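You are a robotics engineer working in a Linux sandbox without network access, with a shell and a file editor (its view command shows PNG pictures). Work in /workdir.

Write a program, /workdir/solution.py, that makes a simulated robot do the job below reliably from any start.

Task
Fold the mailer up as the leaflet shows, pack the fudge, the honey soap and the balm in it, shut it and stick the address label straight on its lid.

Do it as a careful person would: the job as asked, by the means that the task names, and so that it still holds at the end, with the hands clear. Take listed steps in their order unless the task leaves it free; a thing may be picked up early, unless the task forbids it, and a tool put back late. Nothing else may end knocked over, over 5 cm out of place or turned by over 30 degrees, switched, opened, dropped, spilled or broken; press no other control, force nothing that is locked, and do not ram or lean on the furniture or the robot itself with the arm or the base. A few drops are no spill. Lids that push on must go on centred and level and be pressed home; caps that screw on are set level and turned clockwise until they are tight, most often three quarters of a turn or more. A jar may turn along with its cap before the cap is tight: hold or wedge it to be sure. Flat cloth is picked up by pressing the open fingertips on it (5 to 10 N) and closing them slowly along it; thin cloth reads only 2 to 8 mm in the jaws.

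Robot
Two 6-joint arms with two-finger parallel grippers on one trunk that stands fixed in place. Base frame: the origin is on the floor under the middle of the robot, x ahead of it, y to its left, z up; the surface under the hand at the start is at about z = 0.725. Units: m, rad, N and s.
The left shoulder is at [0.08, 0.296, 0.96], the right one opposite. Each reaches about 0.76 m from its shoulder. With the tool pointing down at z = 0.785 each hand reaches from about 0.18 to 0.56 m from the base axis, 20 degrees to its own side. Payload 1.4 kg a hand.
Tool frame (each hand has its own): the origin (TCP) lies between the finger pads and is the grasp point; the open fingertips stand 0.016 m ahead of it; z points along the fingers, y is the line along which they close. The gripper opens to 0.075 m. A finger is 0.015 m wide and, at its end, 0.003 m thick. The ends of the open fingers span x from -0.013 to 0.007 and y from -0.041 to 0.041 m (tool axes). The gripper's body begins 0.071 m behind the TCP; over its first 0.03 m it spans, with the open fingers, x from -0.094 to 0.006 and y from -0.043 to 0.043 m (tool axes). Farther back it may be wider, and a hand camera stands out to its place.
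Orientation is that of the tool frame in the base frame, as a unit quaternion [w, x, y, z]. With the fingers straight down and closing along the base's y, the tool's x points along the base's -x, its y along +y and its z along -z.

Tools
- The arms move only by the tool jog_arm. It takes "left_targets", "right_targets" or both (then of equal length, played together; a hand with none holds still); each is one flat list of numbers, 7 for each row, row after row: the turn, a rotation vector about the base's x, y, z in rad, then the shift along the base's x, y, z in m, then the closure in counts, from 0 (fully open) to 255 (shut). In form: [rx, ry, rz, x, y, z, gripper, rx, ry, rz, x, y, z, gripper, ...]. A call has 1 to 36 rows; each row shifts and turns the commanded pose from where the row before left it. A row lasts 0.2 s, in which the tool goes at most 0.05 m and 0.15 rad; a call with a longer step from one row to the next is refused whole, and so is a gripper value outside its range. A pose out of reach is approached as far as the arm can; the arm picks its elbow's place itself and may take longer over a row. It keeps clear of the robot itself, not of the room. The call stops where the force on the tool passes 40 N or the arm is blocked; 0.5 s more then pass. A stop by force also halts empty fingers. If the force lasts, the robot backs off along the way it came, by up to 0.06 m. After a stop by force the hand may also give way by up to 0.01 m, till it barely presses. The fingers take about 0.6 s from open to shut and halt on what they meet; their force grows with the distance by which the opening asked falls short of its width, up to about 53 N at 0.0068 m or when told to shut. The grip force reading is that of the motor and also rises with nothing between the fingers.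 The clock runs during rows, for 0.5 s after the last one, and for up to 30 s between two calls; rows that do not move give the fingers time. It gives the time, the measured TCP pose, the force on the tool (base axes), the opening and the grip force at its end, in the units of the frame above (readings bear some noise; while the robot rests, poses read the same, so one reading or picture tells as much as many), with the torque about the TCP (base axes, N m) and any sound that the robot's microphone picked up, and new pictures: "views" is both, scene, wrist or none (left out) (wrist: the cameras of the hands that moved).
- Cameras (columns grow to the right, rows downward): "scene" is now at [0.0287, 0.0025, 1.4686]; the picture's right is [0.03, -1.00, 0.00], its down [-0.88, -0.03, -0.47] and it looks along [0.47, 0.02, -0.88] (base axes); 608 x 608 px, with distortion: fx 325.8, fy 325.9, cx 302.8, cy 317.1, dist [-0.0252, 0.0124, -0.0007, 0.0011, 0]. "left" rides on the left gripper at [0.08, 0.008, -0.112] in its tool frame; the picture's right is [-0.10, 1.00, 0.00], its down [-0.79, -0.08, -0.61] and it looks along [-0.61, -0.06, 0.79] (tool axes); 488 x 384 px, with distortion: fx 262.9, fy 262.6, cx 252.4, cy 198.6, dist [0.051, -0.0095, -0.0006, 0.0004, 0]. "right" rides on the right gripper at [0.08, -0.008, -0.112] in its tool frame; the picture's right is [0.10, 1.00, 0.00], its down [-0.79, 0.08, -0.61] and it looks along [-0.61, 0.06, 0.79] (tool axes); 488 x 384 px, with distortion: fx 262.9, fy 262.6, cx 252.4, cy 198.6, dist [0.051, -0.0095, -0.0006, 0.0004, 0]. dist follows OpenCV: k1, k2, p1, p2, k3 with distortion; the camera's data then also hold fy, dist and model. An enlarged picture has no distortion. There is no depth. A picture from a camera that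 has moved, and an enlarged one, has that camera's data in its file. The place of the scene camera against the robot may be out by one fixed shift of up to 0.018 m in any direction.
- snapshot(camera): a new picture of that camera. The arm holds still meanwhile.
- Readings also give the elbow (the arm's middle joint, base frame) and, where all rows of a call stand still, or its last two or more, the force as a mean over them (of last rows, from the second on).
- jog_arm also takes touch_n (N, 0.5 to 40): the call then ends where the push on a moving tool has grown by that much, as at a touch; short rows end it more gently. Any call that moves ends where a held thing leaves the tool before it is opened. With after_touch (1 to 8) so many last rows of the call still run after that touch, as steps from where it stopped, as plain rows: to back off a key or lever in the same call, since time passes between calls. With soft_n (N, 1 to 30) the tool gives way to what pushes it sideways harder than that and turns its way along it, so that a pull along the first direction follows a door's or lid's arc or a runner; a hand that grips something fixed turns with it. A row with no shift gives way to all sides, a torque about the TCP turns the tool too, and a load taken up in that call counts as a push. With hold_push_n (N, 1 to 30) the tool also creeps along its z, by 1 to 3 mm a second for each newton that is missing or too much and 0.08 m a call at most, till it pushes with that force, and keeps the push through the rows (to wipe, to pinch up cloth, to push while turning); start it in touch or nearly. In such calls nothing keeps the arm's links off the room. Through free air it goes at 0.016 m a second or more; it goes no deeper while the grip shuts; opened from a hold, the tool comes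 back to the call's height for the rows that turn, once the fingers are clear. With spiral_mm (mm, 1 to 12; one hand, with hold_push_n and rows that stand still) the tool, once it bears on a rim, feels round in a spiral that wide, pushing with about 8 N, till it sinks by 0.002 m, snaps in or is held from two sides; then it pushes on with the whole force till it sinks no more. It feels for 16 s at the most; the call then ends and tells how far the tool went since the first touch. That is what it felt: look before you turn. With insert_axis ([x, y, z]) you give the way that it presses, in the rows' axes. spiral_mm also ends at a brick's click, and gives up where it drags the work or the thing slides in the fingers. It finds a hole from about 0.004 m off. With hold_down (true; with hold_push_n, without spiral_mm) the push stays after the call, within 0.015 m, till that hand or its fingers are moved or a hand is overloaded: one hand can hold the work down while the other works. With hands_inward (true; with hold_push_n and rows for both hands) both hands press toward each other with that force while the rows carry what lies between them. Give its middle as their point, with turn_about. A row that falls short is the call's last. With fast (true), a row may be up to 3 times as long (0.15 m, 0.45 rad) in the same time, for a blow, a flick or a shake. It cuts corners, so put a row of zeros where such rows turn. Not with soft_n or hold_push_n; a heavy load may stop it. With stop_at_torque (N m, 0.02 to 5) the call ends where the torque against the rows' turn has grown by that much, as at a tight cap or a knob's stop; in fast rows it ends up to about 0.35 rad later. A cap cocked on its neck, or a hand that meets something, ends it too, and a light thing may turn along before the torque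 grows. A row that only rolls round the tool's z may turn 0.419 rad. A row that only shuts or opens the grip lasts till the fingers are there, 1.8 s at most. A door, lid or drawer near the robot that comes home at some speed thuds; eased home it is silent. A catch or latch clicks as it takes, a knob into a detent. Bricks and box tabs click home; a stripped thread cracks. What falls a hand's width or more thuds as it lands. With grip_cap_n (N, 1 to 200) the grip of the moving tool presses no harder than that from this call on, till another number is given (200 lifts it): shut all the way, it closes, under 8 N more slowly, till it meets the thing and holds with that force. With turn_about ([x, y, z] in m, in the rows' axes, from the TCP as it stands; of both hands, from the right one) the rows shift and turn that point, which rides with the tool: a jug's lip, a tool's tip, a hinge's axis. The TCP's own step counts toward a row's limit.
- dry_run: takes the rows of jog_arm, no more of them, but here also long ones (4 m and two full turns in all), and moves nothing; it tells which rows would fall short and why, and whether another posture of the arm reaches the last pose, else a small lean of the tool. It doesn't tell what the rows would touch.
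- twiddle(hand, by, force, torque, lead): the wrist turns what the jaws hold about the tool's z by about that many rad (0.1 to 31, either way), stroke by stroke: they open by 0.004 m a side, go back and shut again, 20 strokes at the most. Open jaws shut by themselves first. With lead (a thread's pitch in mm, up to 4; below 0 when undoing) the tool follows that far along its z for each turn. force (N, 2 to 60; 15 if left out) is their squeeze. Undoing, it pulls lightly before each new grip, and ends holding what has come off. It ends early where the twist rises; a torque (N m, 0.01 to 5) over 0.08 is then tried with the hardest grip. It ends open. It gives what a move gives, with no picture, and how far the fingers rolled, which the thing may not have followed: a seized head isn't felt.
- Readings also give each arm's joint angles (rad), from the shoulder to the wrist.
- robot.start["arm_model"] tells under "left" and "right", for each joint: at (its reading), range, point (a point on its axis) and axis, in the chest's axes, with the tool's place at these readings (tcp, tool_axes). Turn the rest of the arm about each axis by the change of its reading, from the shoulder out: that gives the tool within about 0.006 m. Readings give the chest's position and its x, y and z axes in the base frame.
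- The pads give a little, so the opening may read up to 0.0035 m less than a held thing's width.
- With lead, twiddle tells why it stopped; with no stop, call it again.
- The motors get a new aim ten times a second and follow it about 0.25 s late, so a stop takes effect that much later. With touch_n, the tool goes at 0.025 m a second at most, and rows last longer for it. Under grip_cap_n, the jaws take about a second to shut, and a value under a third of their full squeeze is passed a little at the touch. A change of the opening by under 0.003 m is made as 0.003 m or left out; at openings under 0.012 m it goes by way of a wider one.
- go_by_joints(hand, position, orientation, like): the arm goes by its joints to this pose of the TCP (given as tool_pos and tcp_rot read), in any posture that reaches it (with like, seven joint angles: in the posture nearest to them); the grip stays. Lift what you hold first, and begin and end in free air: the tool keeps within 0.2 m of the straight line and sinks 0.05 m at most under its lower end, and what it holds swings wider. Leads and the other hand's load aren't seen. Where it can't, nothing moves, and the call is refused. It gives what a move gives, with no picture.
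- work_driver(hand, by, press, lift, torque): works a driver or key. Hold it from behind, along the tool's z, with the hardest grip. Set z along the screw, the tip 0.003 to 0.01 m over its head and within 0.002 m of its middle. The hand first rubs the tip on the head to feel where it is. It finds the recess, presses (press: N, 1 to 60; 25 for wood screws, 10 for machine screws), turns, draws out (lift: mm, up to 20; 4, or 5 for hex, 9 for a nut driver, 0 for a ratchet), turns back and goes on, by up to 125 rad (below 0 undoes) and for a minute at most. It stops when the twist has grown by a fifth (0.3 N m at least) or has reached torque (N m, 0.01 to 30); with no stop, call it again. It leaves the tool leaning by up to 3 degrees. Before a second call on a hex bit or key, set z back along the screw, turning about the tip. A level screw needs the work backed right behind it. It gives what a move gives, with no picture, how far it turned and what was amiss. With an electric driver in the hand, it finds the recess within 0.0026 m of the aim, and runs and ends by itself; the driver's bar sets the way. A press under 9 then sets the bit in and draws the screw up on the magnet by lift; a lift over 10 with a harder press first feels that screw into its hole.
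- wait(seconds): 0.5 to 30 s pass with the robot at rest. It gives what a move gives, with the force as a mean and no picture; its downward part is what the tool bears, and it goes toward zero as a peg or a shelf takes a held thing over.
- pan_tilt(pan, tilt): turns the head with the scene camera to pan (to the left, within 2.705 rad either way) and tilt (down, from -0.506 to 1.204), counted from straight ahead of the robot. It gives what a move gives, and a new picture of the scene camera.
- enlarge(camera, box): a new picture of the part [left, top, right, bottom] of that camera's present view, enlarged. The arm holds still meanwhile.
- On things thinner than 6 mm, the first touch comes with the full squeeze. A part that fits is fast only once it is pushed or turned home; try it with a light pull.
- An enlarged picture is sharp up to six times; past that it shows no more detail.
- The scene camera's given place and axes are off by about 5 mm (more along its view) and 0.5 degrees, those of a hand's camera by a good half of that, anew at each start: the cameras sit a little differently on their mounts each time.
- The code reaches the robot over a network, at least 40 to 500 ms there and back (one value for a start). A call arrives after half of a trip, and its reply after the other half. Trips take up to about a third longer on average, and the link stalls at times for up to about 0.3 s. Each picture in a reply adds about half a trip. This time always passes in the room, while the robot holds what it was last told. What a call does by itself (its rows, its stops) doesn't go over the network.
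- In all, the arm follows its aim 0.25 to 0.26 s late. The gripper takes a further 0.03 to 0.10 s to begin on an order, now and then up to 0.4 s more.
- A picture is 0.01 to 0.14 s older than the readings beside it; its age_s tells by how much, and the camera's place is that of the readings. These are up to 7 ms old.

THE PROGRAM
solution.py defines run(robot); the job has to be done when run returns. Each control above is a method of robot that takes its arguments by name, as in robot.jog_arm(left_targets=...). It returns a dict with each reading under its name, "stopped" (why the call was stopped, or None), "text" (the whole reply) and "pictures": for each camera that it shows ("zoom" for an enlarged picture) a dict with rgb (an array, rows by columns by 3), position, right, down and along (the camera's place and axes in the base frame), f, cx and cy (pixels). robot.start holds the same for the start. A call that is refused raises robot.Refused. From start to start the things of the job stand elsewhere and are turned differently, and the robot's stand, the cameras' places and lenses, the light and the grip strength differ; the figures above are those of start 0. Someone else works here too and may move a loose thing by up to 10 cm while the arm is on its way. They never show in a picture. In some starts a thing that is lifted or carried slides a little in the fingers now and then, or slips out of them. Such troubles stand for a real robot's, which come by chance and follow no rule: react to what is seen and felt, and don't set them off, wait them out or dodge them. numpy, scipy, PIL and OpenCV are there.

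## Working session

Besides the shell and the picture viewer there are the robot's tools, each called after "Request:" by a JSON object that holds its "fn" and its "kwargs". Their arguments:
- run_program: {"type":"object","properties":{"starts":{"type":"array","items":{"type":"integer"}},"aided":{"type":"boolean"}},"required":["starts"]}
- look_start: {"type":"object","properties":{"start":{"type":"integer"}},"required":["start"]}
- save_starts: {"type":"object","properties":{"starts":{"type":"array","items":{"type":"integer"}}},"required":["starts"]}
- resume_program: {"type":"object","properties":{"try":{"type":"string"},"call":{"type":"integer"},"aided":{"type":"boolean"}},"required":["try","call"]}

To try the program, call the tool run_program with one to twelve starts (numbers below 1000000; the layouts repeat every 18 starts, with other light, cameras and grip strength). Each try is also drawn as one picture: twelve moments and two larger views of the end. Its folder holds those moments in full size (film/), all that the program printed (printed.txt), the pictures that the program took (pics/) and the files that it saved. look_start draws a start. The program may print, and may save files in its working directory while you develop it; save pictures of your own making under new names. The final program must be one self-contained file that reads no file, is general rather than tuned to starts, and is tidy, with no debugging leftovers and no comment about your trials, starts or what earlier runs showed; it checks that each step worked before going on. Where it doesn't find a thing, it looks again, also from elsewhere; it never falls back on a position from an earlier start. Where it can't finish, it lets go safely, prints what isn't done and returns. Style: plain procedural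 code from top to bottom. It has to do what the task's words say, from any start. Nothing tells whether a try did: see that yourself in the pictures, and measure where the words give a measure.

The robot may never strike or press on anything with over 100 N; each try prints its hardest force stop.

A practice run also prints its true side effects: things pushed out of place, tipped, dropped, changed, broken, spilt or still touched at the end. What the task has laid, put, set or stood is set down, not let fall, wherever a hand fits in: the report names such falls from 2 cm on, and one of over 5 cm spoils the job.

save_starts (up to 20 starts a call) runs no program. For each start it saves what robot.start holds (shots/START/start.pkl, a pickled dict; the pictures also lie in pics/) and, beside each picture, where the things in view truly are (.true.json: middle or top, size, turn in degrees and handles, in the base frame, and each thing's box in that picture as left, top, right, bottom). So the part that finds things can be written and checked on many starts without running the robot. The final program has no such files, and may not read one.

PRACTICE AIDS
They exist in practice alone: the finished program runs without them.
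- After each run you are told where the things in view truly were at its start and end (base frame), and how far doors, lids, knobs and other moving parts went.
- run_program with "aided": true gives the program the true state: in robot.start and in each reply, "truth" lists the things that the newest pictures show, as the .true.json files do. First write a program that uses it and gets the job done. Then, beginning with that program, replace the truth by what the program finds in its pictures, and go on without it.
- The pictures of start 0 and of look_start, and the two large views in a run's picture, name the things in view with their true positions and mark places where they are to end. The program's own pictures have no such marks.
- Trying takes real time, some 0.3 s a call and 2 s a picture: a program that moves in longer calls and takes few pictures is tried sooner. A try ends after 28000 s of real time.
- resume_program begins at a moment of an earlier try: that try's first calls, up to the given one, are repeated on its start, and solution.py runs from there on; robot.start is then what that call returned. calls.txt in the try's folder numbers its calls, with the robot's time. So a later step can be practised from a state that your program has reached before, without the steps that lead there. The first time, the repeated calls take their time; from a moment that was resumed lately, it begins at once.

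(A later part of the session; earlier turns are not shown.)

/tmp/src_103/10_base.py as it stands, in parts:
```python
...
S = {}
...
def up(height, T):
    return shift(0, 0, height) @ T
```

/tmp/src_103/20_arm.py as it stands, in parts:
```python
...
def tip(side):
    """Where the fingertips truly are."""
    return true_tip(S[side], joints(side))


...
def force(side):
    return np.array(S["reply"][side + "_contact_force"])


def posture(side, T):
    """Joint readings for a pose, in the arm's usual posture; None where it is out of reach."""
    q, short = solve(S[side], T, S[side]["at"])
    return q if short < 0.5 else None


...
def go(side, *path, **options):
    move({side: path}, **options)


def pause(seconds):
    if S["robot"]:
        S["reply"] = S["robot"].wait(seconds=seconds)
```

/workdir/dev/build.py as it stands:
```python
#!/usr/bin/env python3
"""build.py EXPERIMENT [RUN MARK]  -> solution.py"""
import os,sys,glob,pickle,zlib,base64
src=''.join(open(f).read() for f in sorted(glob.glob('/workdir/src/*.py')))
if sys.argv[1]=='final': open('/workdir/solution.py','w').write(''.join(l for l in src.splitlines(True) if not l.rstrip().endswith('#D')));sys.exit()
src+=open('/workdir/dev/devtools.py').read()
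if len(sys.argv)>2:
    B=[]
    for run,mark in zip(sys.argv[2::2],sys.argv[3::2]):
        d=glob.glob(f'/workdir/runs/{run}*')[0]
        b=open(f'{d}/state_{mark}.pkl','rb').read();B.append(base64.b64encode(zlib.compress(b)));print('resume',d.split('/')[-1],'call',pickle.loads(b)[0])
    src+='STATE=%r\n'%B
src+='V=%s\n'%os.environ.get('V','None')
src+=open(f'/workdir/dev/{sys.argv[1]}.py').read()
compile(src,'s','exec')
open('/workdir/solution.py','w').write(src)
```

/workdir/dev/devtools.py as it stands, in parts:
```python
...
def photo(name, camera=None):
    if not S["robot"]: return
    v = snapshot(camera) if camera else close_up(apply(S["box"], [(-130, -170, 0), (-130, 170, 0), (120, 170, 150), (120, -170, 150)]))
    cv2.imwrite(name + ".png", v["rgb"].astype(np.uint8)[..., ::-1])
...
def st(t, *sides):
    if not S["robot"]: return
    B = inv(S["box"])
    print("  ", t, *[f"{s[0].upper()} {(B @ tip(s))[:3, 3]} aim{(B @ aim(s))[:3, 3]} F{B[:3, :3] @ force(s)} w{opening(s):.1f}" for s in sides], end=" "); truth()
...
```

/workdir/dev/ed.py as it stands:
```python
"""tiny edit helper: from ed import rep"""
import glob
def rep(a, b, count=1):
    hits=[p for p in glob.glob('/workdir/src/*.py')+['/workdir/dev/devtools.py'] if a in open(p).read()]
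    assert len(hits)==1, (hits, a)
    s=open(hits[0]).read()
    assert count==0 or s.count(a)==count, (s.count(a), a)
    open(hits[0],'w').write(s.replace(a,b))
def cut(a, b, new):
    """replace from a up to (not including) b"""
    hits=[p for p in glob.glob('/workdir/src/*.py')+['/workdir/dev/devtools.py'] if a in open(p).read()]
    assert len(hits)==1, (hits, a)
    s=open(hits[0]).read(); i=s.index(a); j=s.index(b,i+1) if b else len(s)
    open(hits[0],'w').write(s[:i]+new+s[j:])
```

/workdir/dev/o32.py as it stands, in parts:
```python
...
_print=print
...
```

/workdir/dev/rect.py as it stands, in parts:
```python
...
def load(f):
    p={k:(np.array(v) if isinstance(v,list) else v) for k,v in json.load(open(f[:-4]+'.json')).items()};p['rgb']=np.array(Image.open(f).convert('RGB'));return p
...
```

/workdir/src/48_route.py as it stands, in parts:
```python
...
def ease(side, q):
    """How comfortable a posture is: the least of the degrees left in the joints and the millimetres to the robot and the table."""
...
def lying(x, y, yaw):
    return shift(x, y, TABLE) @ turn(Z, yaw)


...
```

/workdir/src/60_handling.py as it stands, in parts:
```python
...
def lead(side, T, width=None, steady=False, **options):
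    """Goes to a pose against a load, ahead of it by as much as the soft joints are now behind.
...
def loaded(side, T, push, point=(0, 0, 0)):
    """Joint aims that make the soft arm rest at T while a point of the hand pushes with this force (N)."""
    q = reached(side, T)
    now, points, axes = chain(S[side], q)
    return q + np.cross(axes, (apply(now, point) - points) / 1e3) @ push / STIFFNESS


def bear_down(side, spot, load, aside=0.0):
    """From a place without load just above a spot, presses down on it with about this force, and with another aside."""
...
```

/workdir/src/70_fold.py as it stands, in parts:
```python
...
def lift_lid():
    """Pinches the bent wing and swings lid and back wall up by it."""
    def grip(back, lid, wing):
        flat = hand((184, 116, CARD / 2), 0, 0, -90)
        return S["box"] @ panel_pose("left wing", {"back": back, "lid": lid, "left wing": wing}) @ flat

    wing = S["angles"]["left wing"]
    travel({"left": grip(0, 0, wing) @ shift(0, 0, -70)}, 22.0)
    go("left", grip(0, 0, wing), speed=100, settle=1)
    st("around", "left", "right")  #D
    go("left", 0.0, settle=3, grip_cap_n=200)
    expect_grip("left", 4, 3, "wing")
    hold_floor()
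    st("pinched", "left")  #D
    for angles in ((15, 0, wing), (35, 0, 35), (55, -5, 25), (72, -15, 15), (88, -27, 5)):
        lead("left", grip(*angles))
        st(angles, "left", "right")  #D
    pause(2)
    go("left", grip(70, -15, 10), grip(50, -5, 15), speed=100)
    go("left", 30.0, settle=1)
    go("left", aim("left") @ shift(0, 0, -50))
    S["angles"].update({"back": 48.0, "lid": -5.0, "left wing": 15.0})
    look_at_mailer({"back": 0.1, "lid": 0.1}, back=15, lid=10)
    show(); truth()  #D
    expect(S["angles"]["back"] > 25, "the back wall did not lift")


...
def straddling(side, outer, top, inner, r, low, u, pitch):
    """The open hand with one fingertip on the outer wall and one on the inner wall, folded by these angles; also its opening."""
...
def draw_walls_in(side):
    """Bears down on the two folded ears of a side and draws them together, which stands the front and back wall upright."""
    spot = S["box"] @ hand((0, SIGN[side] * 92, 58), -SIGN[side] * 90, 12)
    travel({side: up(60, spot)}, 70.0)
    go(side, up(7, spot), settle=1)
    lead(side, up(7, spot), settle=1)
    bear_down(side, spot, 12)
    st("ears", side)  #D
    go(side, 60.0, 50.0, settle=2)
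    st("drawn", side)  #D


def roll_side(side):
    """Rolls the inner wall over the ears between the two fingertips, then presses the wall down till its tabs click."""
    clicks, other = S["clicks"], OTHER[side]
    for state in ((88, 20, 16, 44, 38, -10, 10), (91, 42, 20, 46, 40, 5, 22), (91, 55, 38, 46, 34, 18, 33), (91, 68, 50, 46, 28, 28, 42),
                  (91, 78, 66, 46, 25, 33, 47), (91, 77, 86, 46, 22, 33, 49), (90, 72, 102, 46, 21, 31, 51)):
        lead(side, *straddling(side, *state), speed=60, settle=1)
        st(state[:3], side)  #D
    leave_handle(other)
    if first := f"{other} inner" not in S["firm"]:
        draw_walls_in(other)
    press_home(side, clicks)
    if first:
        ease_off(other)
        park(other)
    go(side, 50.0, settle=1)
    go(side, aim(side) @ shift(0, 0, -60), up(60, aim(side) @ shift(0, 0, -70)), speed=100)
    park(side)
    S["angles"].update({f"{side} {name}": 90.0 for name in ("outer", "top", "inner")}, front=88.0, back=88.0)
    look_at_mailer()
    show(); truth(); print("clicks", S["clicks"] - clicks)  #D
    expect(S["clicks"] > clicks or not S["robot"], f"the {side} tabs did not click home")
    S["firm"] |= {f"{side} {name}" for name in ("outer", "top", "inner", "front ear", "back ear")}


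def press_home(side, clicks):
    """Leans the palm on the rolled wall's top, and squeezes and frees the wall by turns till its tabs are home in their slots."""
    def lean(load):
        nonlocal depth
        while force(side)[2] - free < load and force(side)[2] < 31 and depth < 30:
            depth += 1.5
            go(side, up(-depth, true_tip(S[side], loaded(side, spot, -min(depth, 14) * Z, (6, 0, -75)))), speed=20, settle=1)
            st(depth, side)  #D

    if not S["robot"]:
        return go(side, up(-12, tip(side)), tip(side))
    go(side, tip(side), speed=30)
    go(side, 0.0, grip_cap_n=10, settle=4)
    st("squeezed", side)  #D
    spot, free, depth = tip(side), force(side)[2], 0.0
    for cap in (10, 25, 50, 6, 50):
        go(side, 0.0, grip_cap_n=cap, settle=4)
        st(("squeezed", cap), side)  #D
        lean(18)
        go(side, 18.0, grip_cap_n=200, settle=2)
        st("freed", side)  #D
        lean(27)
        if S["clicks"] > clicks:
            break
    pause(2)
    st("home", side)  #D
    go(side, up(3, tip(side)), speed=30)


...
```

```bash
cd /workdir && for n in 0 2 4; do echo == $n; awk '/^   squeezed/{p=1} p{print} /home/{if(p) exit}' runs/100_start$n/log.txt | sed -E 's/box\[[^]]*\],-?[0-9]+,[0-9]+//; s/ (Lbe|Lfe|Lw|L|Rbe|Rfe|Ro)=-?[0-9]+//g' | cut -c1-170; done; echo; awk '/^   squeezed/{p=1} p{print} /home/{if(p) exit}' runs/101_start7/log.txt | sed -E 's/box\[[^]]*\],-?[0-9]+,[0-9]+//; s/ (Lbe|Lfe|Lw|L|Rbe|Rfe|Ro)=-?[0-9]+//g' | cut -c1-170 | head -14
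```

```text
== 0
   squeezed L [35.5 85.3 27.3] aim[30.8 90.8 25.4] F[0.  0.2 0.5] w9.1 T 327   B=82 F=87 Li=118 Lo=90 Lt=62
   ('squeezed', 10) L [35.5 85.3 27.3] aim[30.8 90.8 25.4] F[-1.  -0.7  0.6] w9.1 T 328   B=82 F=87 Li=118 Lo=90 Lt=62
   1.5 L [37.5 83.9 25.9] aim[33.6 86.3 24. ] F[-2.6  1.6  2.2] w9.3 T 329   B=82 F=87 Li=118 Lo=90 Lt=62
   3.0 L [38.3 83.6 25. ] aim[31.8 87.4 20.6] F[-2.2  0.7  6.4] w9.3 T 330   B=82 F=87 Li=118 Lo=90 Lt=62
   4.5 L [38.1 83.9 24.4] aim[29.9 88.4 17.3] F[-2.6  1.  11.7] w9.3 T 331   B=82 F=87 Li=118 Lo=90 Lt=62
   6.0 L [38.3 83.3 23.4] aim[28.  89.5 14. ] F[-5.6  3.1 13.4] w9.3 T 332   B=82 F=87 Li=116 Lo=90 Lt=64
   7.5 L [39.  82.4 23.7] aim[26.1 90.6 10.7] F[-6.3  2.4 17.6] w9.3 T 333   B=82 F=87 Li=113 Lo=90 Lt=67
   9.0 L [39.2 82.7 22.9] aim[24.2 91.7  7.4] F[-6.5  1.6 24.2] w9.3 T 334   B=82 F=87 Li=111 Lo=90 Lt=69
   freed L [40.8 79.5 23.6] aim[24.2 91.7  7.4] F[-4.9 -0.3 14.6] w18.4 T 335   B=82 F=87 Li=107 Lo=90 Lt=72
   10.5 L [40.5 80.2 22.3] aim[22.3 92.8  4.1] F[-5.2 -1.2 19.8] w18.4 T 336   B=83 F=87 Li=103 Lo=90 Lt=76
   [note] 337 heard: click, click
   12.0 L [41.  79.9 21.6] aim[20.4 93.9  0.9] F[-6.3 -1.1 21.7] w18.4 T 337   B=83 F=88 Li=99 Lo=90 Lt=80
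   13.5 L [41.4 80.1 20.2] aim[18.4 95.1 -2.3] F[-6.1 -0.5 22.5] w18.4 T 338   B=88 F=88 Li=88 Lo=90 Lt=93
   15.0 L [42.2 81.7 20.3] aim[17.8 95.4 -4.4] F[-7.4  0.2 26.3] w18.6 T 339   B=88 F=88 Li=85 Lo=90 Lt=95
   16.5 L [41.9 82.8 18.7] aim[17.8 95.4 -5.9] F[-10.3  -0.1  29. ] w18.6 T 340   B=88 F=88 Li=85 Lo=90 Lt=95
   home L [43.5 81.3 20.1] aim[17.8 95.4 -5.9] F[-9.4  0.1 28.1] w18.6 T 341   B=88 F=88 Li=85 Lo=90 Lt=95
== 2
   squeezed L [35.  87.1 25.1] aim[32.  91.8 24.6] F[-0.7  1.4  3.2] w10.0 T 363   B=82 F=84 Li=112 Lo=90 Lt=68
   ('squeezed', 10) L [35.  87.1 25.1] aim[32.  91.8 24.6] F[-0.6  1.4  3.7] w10.0 T 364   B=82 F=84 Li=112 Lo=90 Lt=68
   1.5 L [37.2 84.1 24.4] aim[33.3 87.7 21.9] F[-0.8  2.3 11.6] w9.7 T 365   B=82 F=84 Li=112 Lo=90 Lt=68
   3.0 L [36.5 84.3 23.8] aim[31.7 88.3 18.8] F[-4.1  4.8 19.7] w10.0 T 366   B=82 F=84 Li=111 Lo=90 Lt=69
   4.5 L [38.  84.3 23.7] aim[30.  88.9 15.6] F[-6.3  4.6 23.1] w10.0 T 367   B=82 F=84 Li=110 Lo=90 Lt=70
   freed L [40.5 82.  24.5] aim[30.  88.9 15.6] F[-2.3  0.4 13.4] w18.1 T 368   B=83 F=84 Li=107 Lo=90 Lt=72
   6.0 L [41.2 82.  25. ] aim[28.3 89.5 12.5] F[-4.8  0.4 17.1] w18.1 T 369   B=83 F=84 Li=105 Lo=90 Lt=74
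   7.5 L [41.9 82.2 24.6] aim[26.6 90.1  9.4] F[-9.7  1.4 20.6] w18.1 T 370   B=83 F=84 Li=101 Lo=90 Lt=79
   [note] 371 heard: click, click
   9.0 L [42.1 82.6 23.9] aim[24.9 90.7  6.3] F[-10.6   2.8  24.5] w18.3 T 371   B=83 F=86 Li=100 Lo=90 Lt=80
   10.5 L [42.3 83.  22.1] aim[23.1 91.4  3.2] F[-8.4  1.9 25.6] w18.3 T 372   B=87 F=88 Li=90 Lo=90 Lt=91
   12.0 L [42.4 83.4 22. ] aim[21.4 92.   0.1] F[-8.6  1.1 28.7] w18.3 T 373   B=88 F=88 Li=87 Lo=90 Lt=93
   13.5 L [42.6 84.  20.4] aim[19.6 92.7 -3. ] F[-10.5   2.2  30. ] w18.4 T 374   B=88 F=88 Li=87 Lo=90 Lt=93
   15.0 L [41.6 84.1 18.7] aim[19.1 92.9 -5. ] F[-10.3   1.5  31.6] w18.4 T 375   B=88 F=88 Li=87 Lo=90 Lt=93
   home L [42.  84.1 19.2] aim[19.1 92.9 -5. ] F[-9.8  0.8 31.1] w18.4 T 376   B=88 F=88 Li=87 Lo=90 Lt=93
== 4
   squeezed L [34.  91.5 23.3] aim[33.  93.5 22.3] F[-2.2  2.6  5.2] w10.1 T 339   B=82 F=87 Li=116 Lo=90 Lt=64
   ('squeezed', 10) L [34.9 90.5 24. ] aim[33.  93.5 22.3] F[-2.1  1.6  6.5] w10.1 T 340   B=82 F=87 Li=116 Lo=90 Lt=64
   1.5 L [35.2 90.7 23.9] aim[32.4 92.2 20.2] F[-2.   2.5  6.2] w9.9 T 341   B=82 F=87 Li=116 Lo=90 Lt=64
   3.0 L [35.5 89.3 23.3] aim[30.7 92.9 17.2] F[-4.5  4.4 12.8] w9.9 T 342   B=82 F=87 Li=115 Lo=90 Lt=65
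   4.5 L [35.3 90.  22.3] aim[29.1 93.6 14.1] F[-5.8  3.7 19.8] w9.9 T 343   B=82 F=87 Li=113 Lo=90 Lt=67
   6.0 L [37.1 89.6 22.4] aim[27.4 94.4 11. ] F[-8.2  3.3 22. ] w9.9 T 344   B=82 F=87 Li=109 Lo=90 Lt=71
   7.5 L [37.  89.6 22.2] aim[25.8 95.1  8. ] F[-7.9  4.  21.6] w10.1 T 345   B=83 F=87 Li=107 Lo=90 Lt=74
   9.0 L [37.6 89.2 20.9] aim[24.1 95.8  5. ] F[-9.9  5.2 29.4] w10.1 T 346   B=83 F=87 Li=103 Lo=90 Lt=78
   [note] 347 heard: click, click
   freed L [40.6 86.2 22.6] aim[24.1 95.8  5. ] F[-4.9 -1.4 18.4] w18.2 T 347   B=88 F=88 Li=99 Lo=90 Lt=80
   10.5 L [40.5 85.3 22.2] aim[22.4 96.6  1.9] F[-6.9 -0.4 23.7] w18.2 T 348   B=88 F=88 Li=98 Lo=90 Lt=82
   12.0 L [40.8 86.8 20.6] aim[20.7 97.4 -1.1] F[-6.9  0.5 25.6] w18.2 T 349   B=88 F=88 Li=87 Lo=90 Lt=93
   13.5 L [41.1 88.2 19.9] aim[19.  98.1 -4. ] F[-8.1 -1.1 29.3] w18.2 T 350   B=88 F=88 Li=86 Lo=90 Lt=94
   15.0 L [40.1 89.3 17.5] aim[18.4 98.4 -6. ] F[-8.3 -0.2 30. ] w18.4 T 351   B=88 F=88 Li=86 Lo=90 Lt=94
   16.5 L [40.2 89.4 16.5] aim[18.4 98.4 -7.5] F[-9.4  1.  33.1] w18.4 T 352   B=88 F=88 Li=86 Lo=90 Lt=94
   home L [40.8 89.2 16.8] aim[18.4 98.4 -7.5] F[-11.    2.3  31.1] w18.4 T 353   B=88 F=88 Li=86 Lo=90 Lt=94

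   squeezed L [30.9 93.1 23.6] aim[30.1 92.5 22.9] F[0.4 0.2 0.9] w11.3 T 316   B=82 F=85 Li=115 Lo=90 Lt=65 TAB[90.4, 64.7, 115.1] 87.02 3.36
   ('squeezed', 10) L [30.9 93.  23.6] aim[30.1 92.5 22.9] F[-0.  -0.4  1.5] w11.1 T 317   B=82 F=85 Li=115 Lo=90 Lt=65 TAB[90.4, 64.7, 115.1] 87.02 3.36
   1.5 L [31.4 90.3 24. ] aim[29.1 94.  20.4] F[-0.4  0.   1.9] w9.7 T 318   B=82 F=85 Li=116 Lo=90 Lt=64 TAB[90.4, 64.2, 115.6] 87.04 3.42
   3.0 L [31.8 90.4 23.4] aim[27.4 95.  17.2] F[-2.3  2.7  7.4] w9.5 T 319   B=82 F=85 Li=116 Lo=90 Lt=64 TAB[90.4, 64.1, 115.7] 87.05 3.43
   4.5 L [31.4 91.  22.4] aim[25.7 95.9 14.1] F[-4.8  4.1 12.5] w9.7 T 320   B=82 F=85 Li=116 Lo=90 Lt=64 TAB[90.4, 64.3, 115.5] 87.04 3.40
   6.0 L [31.  90.9 21.3] aim[23.9 96.9 10.9] F[-5.9  3.7 17.2] w9.7 T 321   B=82 F=85 Li=114 Lo=90 Lt=65 TAB[90.4, 65.4, 114.4] 86.98 3.29
   7.5 L [31.8 90.6 21.8] aim[22.1 97.9  7.7] F[-6.8  3.4 26.5] w9.7 T 322   B=82 F=85 Li=114 Lo=90 Lt=66 TAB[90.4, 66.2, 113.6] 86.94 3.20
   [SHORT] 323 left  row 1 (row 1: the arm can't take that pose from this posture; short by 0.0 m and 0.087 rad)
   freed L [34.8 86.7 25.6] aim[34.8 86.7 25.6] F[-0.4  0.7 -0.3] w16.5 T 323   B=82 F=85 Li=111 Lo=90 Lt=61 TAB[89.7, 60.7, 111.1] 78.37 4.56
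   9.0 L [37.7 89.8 20.8] aim[20.4 98.9  4.6] F[-12.6   0.9  35.2] w16.5 T 324   B=82 F=84 Li=97 Lo=89 Lt=75 TAB[89.2, 74.8, 96.9] 77.64 3.17
   [stop] 325 stopped in row 1 (left hand): the force on the tool passed its limit at 41 N (the readings are from after the stop); the commanded pose is now the mea
FAILED lside stopped in row 1 (left hand): the force on the tool passed its limit at 41 N (the readings are from after the stop); the commanded pose is now the measured o
T 326   B=82 F=84 Li=108 Lo=90 Lt=69 TAB[90.3, 68.9, 108.4] 84.04 2.97
```

```bash
cd /workdir && cat > dev/o39.py <<'E'
exec(open('/workdir/dev/o32.py').read().split('if __name__=="__main__":\n    layout')[0])
np.set_printoptions(precision=0,suppress=True,linewidth=200)
for n,x in ((7,(396,-12,1)),(0,None),(2,None),(4,None),(1,None)):
    k,stt=pickle.load(open(f'/workdir/runs/100_start{n}/state_rears.pkl','rb'))
    S.clear(); S.update(stt); S["robot"]=None
    if x: S["box"]=lying(*x)
    T=straddling("left",90,72,102,46,21,31,51)[0]
    q=posture("left",T); q2=loaded("left",up(-10,T),-14*Z,(6,0,-75))
    _print(n,S["box"][:2,3],np.degrees(q),np.degrees(q2),round(ease("left",q)),round(ease("left",q2)))
_print(np.degrees(S["left"]["range"]).T)
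E
python dev/o39.py
```

```text
7 [396. -12.] [ 44.  34. 131. -27. 124.  30.] [ 44.  37. 132. -25. 122.  30.] 22 8
0 [414.  16.] [ 43.  32. 136. -30. 127.  32.] [ 43.  35. 136. -28. 125.  32.] 22 8
2 [393.  56.] [ 36.  33. 137. -29. 125.  24.] [ 36.  36. 137. -28. 123.  25.] 18 6
4 [413.  79.] [ 35.  31. 140. -30. 126.  27.] [ 35.  34. 140. -29. 124.  28.] 19 7
1 [398.  48.] [ 35.  31. 142. -38. 119.  22.] [ 35.  34. 142. -36. 118.  22.] 19 6
[[-148.  -88.    2.  -88.    2. -118.]
 [ 173.  118.  175.   88.  178.  118.]]
```

```bash
cd /workdir/dev && python - <<'E'
from ed import *
rep('''    go(side, up(7, spot), settle=1)
    lead(side, up(7, spot), settle=1)
    bear_down(side, spot, 12)
''','''    photo("ears", side); st("above", side)  #D
    go(side, up(7, spot), settle=1)
    lead(side, up(7, spot), settle=1)
    bear_down(side, spot, 12)
''')
rep('''        lean(18)
        go(side, 18.0''','''        lean(26)
        go(side, 18.0''')
E
cd .. && grep -n "raised" runs/104_start7/log.txt | cut -c1-30;  V='("rside",1)' python dev/build.py r 100_start7 rears 100_start1 rears
```

```text
15:   raised L [-12.6 131.7 11
resume 100_start7 call 258
resume 100_start1 call 276
```

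Request:
{"fn": "resume_program", "kwargs": {"try": "100_start7", "call": 258, "aided": true}}

```text
start 7: the program ran to its end; ended at 676 s after 164 calls; force stops 0; side effects: none; picture: runs/105_start7/film.png
truly, at the start (base frame, m): mailer middle [0.317, -0.015, 0.726], turned -88.0 degrees; fudge middle [0.572, 0.225, 0.734], turned -130.0 degrees; mailer inside top [0.321, -0.015, 0.728], turned -88.0 degrees; honey soap middle [0.409, 0.222, 0.734], turned 0.0 degrees; balm middle [0.288, 0.313, 0.734], turned -154.0 degrees; address label middle [0.557, -0.433, 0.8], turned -54.0 degrees; mailer left inner wall middle [0.311, 0.179, 0.726], turned to 0.0 degrees (shut 90.0, open 0.0); mailer left wall top middle [0.312, 0.145, 0.726], turned to 0.0 degrees (shut 90.0, open 0.0); mailer right outer wall middle [0.321, -0.14, 0.726], turned to -0.0 degrees (shut 90.0, open 0.0); mailer left outer wall middle [0.313, 0.11, 0.726], turned to -0.0 degrees (shut 90.0, open 0.0); mailer right back ear middle [0.407, -0.127, 0.726], turned to 0.0 degrees (shut 90.0, open 0.0); mailer back wall middle [0.405, -0.012, 0.726], turned to -0.0 degrees (shut 90.0, open 0.0); mailer right wall top middle [0.322, -0.174, 0.726], turned to 0.0 degrees (shut 90.0, open 0.0); mailer left back ear middle [0.4, 0.103, 0.726], turned to 0.0 degrees (shut 90.0, open 0.0); mailer right front ear middle [0.234, -0.132, 0.726], turned to -0.0 degrees (shut 90.0, open 0.0); mailer front wall middle [0.23, -0.017, 0.726], turned to 0.0 degrees (shut 90.0, open 0.0)
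truly, at the end (base frame, m): mailer middle [0.393, -0.002, 0.727], turned -87.0 degrees; fudge middle [0.57, 0.363, 0.734], turned 179.0 degrees; mailer inside top [0.397, -0.001, 0.728], turned -87.0 degrees; honey soap middle [0.416, 0.364, 0.734], turned -1.0 degrees; balm middle [0.288, 0.313, 0.734], turned -154.0 degrees; address label middle [0.557, -0.433, 0.8], turned -54.0 degrees; label feeder middle [0.59, -0.409, 0.762], turned -54.0 degrees; mailer left lid wing middle [0.459, 0.105, 0.844], turned to 24.7 degrees (shut 90.0, open 0.0); mailer right lid wing middle [0.479, -0.102, 0.84], turned to 0.2 degrees (shut 90.0, open 0.0)
truly, parts that move: mailer left inner wall turns from 90 (shut) to 0 (open) degrees: 0 at the start, 0 to 111.1 on the way, 86.9 at the end; mailer left wall top turns from 90 (shut) to 0 (open) degrees: 0 at the start, 0 to 94.2 on the way, 92.5 at the end; mailer right outer wall turns from 90 (shut) to 0 (open) degrees: -0 at the start, -0 to 90.4 on the way, 89.6 at the end; mailer left outer wall turns from 90 (shut) to 0 (open) degrees: -0 at the start, -0 to 90.4 on the way, 89.6 at the end; mailer right back ear turns from 90 (shut) to 0 (open) degrees: 0 at the start, 0 to 90.7 on the way, 89.5 at the end; mailer back wall turns from 90 (shut) to 0 (open) degrees: -0 at the start, -0 to 92.4 on the way, 89.2 at the end; mailer right wall top turns from 90 (shut) to 0 (open) degrees: 0 at the start, 0 to 99.2 on the way, 94.9 at the end; mailer left back ear turns from 90 (shut) to 0 (open) degrees: 0 at the start, -8.5 to 151.2 on the way, 89.5 at the end
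ALL DONE
```

```bash
cd /workdir && cat > dev/h.sh <<'E'
#!/bin/bash
# h.sh RUN FROM TO : compact part of a log
for d in $(ls -d /workdir/runs/$1*); do echo "== $(basename $d)"; awk -v a="$2" -v b="$3" '$0~a{p=1} p{print} $0~b{if(p) {p=0; if(++n>='${4:-9}') exit}}' $d/log.txt | sed -E 's/box\[[^]]*\],-?[0-9]+,[0-9]+//; s/ +/ /g; s/\[ /[/g' | cut -c1-${5:-190}; done
E
chmod +x dev/h.sh; dev/h.sh 105 "above|^   squeezed" "clicks" | sed -E 's/ (Lbe|Lfe|Lw|L|Ro|Li|Lo|Lt)=-?[0-9]+//g'
```

```text
== 105_start7
 above R [0. -93.2 119. ] aim[-0. -92. 118.] F[2.1 1.2 0.2] w69.9 T 341 B=82 Rbe=84 Rfe=85 TAB[90.3, 68.0, 110.3] 85.19 3.03
 ears R [-9.2 -94.3 58.5] aim[-5.1 -94.8 52.3] F[-1.2 0.3 13.4] w69.7 T 345 Rbe=86 Rfe=85 Rt=1 TAB[90.4, 68.0, 110.3] 85.19 3.02
 drawn R [-4.5 -93.4 57.5] aim[-5.1 -94.8 52.3] F[-1.9 -0.3 10.2] w49.7 T 346 B=84 Rbe=85 Rfe=86 Rt=1 TAB[90.4, 68.3, 110.1] 85.29 2.98
 squeezed L [29.9 92.1 22.5] aim[29.1 91.6 21.8] F[0.3 2.6 2.6] w12.7 T 348 Rbe=85 Rfe=86 Rt=1 TAB[90.4, 68.9, 111.1] 87.05 2.90
 ('squeezed', 10) L [29.9 92.1 22.5] aim[29.1 91.6 21.8] F[0. 1.8 4.2] w12.7 T 349 Rbe=85 Rfe=86 Rt=1 TAB[90.4, 68.9, 111.1] 87.05 2.90
 1.5 L [29.9 92.4 22.5] aim[28.3 93. 19.4] F[-2.7 4.9 3.6] w12.7 T 350 Rbe=85 Rfe=86 Rt=1 TAB[90.4, 69.3, 110.7] 87.03 2.86
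 3.0 L [30. 92.3 21.7] aim[26.6 93.8 16.3] F[-2.3 1.9 11.9] w12.7 T 351 Rbe=85 Rfe=86 Rt=1 TAB[90.4, 70.0, 110.0] 87.00 2.78
 4.5 L [29.8 92.1 21. ] aim[24.9 94.7 13.1] F[-4. 2.9 21. ] w12.7 T 352 Rbe=85 Rfe=86 Rt=1 TAB[90.4, 71.7, 108.4] 87.05 2.59
 6.0 L [31.3 92.5 21. ] aim[23.2 95.6 10. ] F[-5.2 2.7 22.9] w13.2 T 353 Rbe=85 Rfe=86 Rt=1 TAB[90.4, 73.6, 106.6] 87.09 2.38
 7.5 L [31.3 92.6 20.5] aim[21.4 96.5 6.9] F[-6. 2.8 24.6] w13.2 T 354 Rbe=85 Rfe=86 Rt=1 TAB[90.4, 74.3, 105.9] 87.07 2.30
 9.0 L [31.8 93.5 19.7] aim[19.7 97.4 3.9] F[-9.8 5.2 30.5] w13.5 T 355 Rbe=85 Rfe=86 Rt=1 TAB[90.4, 75.9, 104.4] 87.14 2.11
 [note] 356 heard: click, click
 freed L [33.2 92.8 19.7] aim[19.7 97.4 3.9] F[-4.8 0.5 21.9] w17.8 T 356 Rbe=85 Rfe=86 Rt=1 TAB[90.4, 83.8, 96.6] 87.09 1.19
 10.5 L [33.3 92.6 19.5] aim[18. 98.4 0.8] F[-8.2 2.5 27. ] w18.1 T 357 Rbe=85 Rfe=86 Rt=1 TAB[90.4, 85.8, 94.6] 87.07 0.96
 12.0 L [33.7 93.1 19.5] aim[16.2 99.3 -2.3] F[-9.6 1.1 26.6] w17.8 T 358 Rbe=85 Rfe=86 Rt=1 TAB[90.4, 86.6, 93.8] 87.06 0.86
 13.5 L [33.4 92.7 17.8] aim[14.5 100.2 -5.3] F[-10.7 0.7 29.9] w18.1 T 359 Rbe=85 Rfe=86 Rt=1 TAB[90.4, 94.1, 86.3] 87.07 -0.03
 home L [34. 92.2 18.2] aim[14.5 100.2 -5.3] F[-9.4 0.9 29.9] w18.1 T 360 Rbe=85 Rfe=86 Rt=1 TAB[90.4, 94.2, 86.2] 87.07 -0.04
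 detour left (0, 0, 60) (0, 1) 14 7
 look 0.001 False
 SEEN [397.4 -9.5] 0.1 lw=27 b=89 l=-25 f=88 rfe=88 rbe=94 lfe=88 lbe=90 lo=88 lt=88 li=90
T 369
clicks 2
 squeezed R [30.3 -85.1 27.3] aim[29.8 -87.5 26.4] F[0. 0.3 1.7] w10.5 T 402 B=88 F=91 Rbe=90 Rfe=90 Ri=103 Rt=77 TAB[90.4, 77.3, 102.9] 86.99 1.95
 ('squeezed', 10) R [30.6 -84.8 27.6] aim[29.8 -87.5 26.4] F[-0.6 -0.5 -0.2] w10.5 T 403 B=88 F=91 Rbe=90 Rfe=90 Ri=103 Rt=77 TAB[90.4, 77.3, 102.9] 86.99 1.95
 1.5 R [31.1 -82.8 27.5] aim[28.6 -85.9 24.1] F[-0.1 -1. 3.2] w10.3 T 404 B=88 F=91 Rbe=90 Rfe=90 Ri=103 Rt=77 TAB[90.4, 77.4, 102.9] 87.10 1.94
 3.0 R [31.1 -82.8 26.4] aim[26.8 -86.7 20.8] F[-0.9 -2.2 5.8] w10.3 T 405 B=88 F=91 Rbe=90 Rfe=90 Ri=103 Rt=78 TAB[90.4, 77.5, 102.8] 87.09 1.93
 4.5 R [32.5 -82.2 25.7] aim[25.1 -87.5 17.6] F[-2.7 -1.9 5.1] w10.3 T 406 B=88 F=91 Rbe=90 Rfe=90 Ri=102 Rt=79 TAB[90.4, 78.8, 101.5] 87.06 1.78
 [note] 407 heard: click, click
 6.0 R [32.6 -82.1 24.8] aim[23.3 -88.4 14.4] F[-2.3 -1.8 8.5] w10.3 T 407 B=88 F=91 Rbe=90 Rfe=90 Ri=101 Rt=80 TAB[90.4, 79.7, 100.6] 87.04 1.67
 7.5 R [33.1 -81.8 24. ] aim[21.5 -89.2 11.1] F[-2.6 -1.8 13. ] w10.3 T 408 B=88 F=91 Rbe=90 Rfe=90 Ri=101 Rt=80 TAB[90.4, 79.7, 100.6] 87.04 1.67
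 9.0 R [33.1 -82.3 23. ] aim[19.7 -90.1 7.9] F[-5.6 -2.4 19.7] w10.3 T 409 B=88 F=91 Rbe=90 Rfe=90 Ri=99 Rt=82 TAB[90.4, 81.7, 98.7] 87.12 1.44
 10.5 R [32.8 -82.5 22.4] aim[17.9 -90.9 4.8] F[-4.5 -3.2 19.2] w10.5 T 410 B=88 F=91 Rbe=90 Rfe=90 Ri=95 Rt=85 TAB[90.4, 85.4, 95.0] 87.07 1.00
 12.0 R [33.6 -82.9 21.5] aim[16.1 -91.8 1.6] F[-6.1 -3.4 23. ] w10.5 T 411 B=88 F=91 Rbe=90 Rfe=90 Ri=87 Rt=93 TAB[90.4, 93.4, 87.1] 87.18 0.06
 13.5 R [33.6 -83.5 20.9] aim[14.3 -92.7 -1.6] F[-7.3 -4.5 28.9] w10.5 T 412 B=88 F=91 Rbe=90 Rfe=90 Ri=87 Rt=94 TAB[90.4, 93.5, 86.9] 87.07 0.04
 freed R [34.6 -81.7 21.2] aim[14.3 -92.7 -1.6] F[-5.4 -0.7 23.4] w17.8 T 413 B=89 F=91 Rbe=90 Rfe=90 Ri=85 Rt=95 TAB[89.6, 95.0, 85.4] 87.06 -0.05
 15.0 R [34.7 -81.3 20.5] aim[13.7 -93. -3.6] F[-8.9 -2.2 28. ] w17.8 T 414 B=89 F=91 Rbe=90 Rfe=90 Ri=85 Rt=95 TAB[89.6, 95.0, 85.4] 87.06 -0.05
 16.5 R [34.2 -82.4 18.3] aim[13.7 -93. -5.1] F[-8.8 0.4 29.4] w17.8 T 415 B=89 F=91 Rbe=90 Rfe=90 Ri=85 Rt=95 TAB[89.6, 95.0, 85.4] 87.06 -0.05
 home R [34.7 -82. 18.8] aim[13.7 -93. -5.1] F[-9.2 0.3 30. ] w17.8 T 416 B=89 F=91 Rbe=90 Rfe=90 Ri=85 Rt=95 TAB[89.6, 95.0, 85.4] 87.06 -0.05
 detour right (0, 0, 60) (0, 1) 19 18
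 look 0.0 False
 SEEN [399.2 -5.7] 4.5 lw=27 b=90 l=-23 f=91 rfe=88 rbe=92 ro=90 rt=90 ri=90
T 422
clicks 2
```

```bash
cd /workdir/dev && python - <<'E'
from ed import *
rep('''(91, 77, 86, 46, 22, 33, 49), (90, 72, 102, 46, 21, 31, 51)):''','''(91, 77, 86, 46, 22, 33, 49)):''')
rep('''        draw_walls_in(other)
    press_home''','''        draw_walls_in(other)
    lead(side, *straddling(side, 90, 72, 102, 46, 21, 31, 51), speed=60, settle=1)
    st("rolled", side)  #D
    press_home''')
cut('''    go(side, tip(side), speed=30)
    go(side, 0.0, grip_cap_n=10, settle=4)''','''    pause(2)
    st("home", side)''','''    for squeeze in (10, 20, 6):
        go(side, tip(side), speed=30)
        go(side, 0.0, grip_cap_n=squeeze, settle=4)
        spot, free, depth = tip(side), force(side)[2], 0.0
        st("squeezed", side)  #D
        for again in (False, True):
            if again and S["clicks"] == clicks:
                go(side, 0.0, grip_cap_n=50, settle=4)
            lean(25)
            go(side, 18.0, grip_cap_n=200, settle=2)
            st("freed", side)  #D
            lean(27)
        if S["clicks"] > clicks:
            break
        go(side, up(4, spot), speed=30)
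''')
E
cd .. && sed -n '/^def press_home/,/^def across/p' src/70_fold.py; V='(None,2)' python dev/build.py a
```

```text
def press_home(side, clicks):
    """Leans the palm on the rolled wall's top, and squeezes and frees the wall by turns till its tabs are home in their slots."""
    def lean(load):
        nonlocal depth
        while force(side)[2] - free < load and force(side)[2] < 31 and depth < 30:
            depth += 1.5
            go(side, up(-depth, true_tip(S[side], loaded(side, spot, -min(depth, 14) * Z, (6, 0, -75)))), speed=20, settle=1)
            st(depth, side)  #D

    if not S["robot"]:
        return go(side, up(-12, tip(side)), tip(side))
    for squeeze in (10, 20, 6):
        go(side, tip(side), speed=30)
        go(side, 0.0, grip_cap_n=squeeze, settle=4)
        spot, free, depth = tip(side), force(side)[2], 0.0
        st("squeezed", side)  #D
        for again in (False, True):
            if again and S["clicks"] == clicks:
                go(side, 0.0, grip_cap_n=50, settle=4)
            lean(25)
            go(side, 18.0, grip_cap_n=200, settle=2)
            st("freed", side)  #D
            lean(27)
        if S["clicks"] > clicks:
            break
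        go(side, up(4, spot), speed=30)
    pause(2)
    st("home", side)  #D
    go(side, up(3, tip(side)), speed=30)


def across(p, pitch, side, outward=37):
```

```bash
cd /workdir/dev && python - <<'E'
from ed import *
cut('''    for squeeze in (10, 20, 6):''','''    pause(2)
    st("home", side)''','''    spot = tip(side)
    for squeeze, afresh in ((10, True), (50, False), (20, True), (50, False), (6, True)):
        if afresh:
            go(side, spot, speed=30)
        go(side, 0.0, grip_cap_n=squeeze, settle=4)
        if afresh:
            spot, free, depth = tip(side), force(side)[2], 0.0
        st("squeezed", side)  #D
        lean(25)
        go(side, 18.0, grip_cap_n=200, settle=2)
        st("freed", side)  #D
        lean(27)
        if S["clicks"] > clicks:
            break
''')
E
cd .. && V='(None,2)' python dev/build.py a
```

```text
(no output)
```

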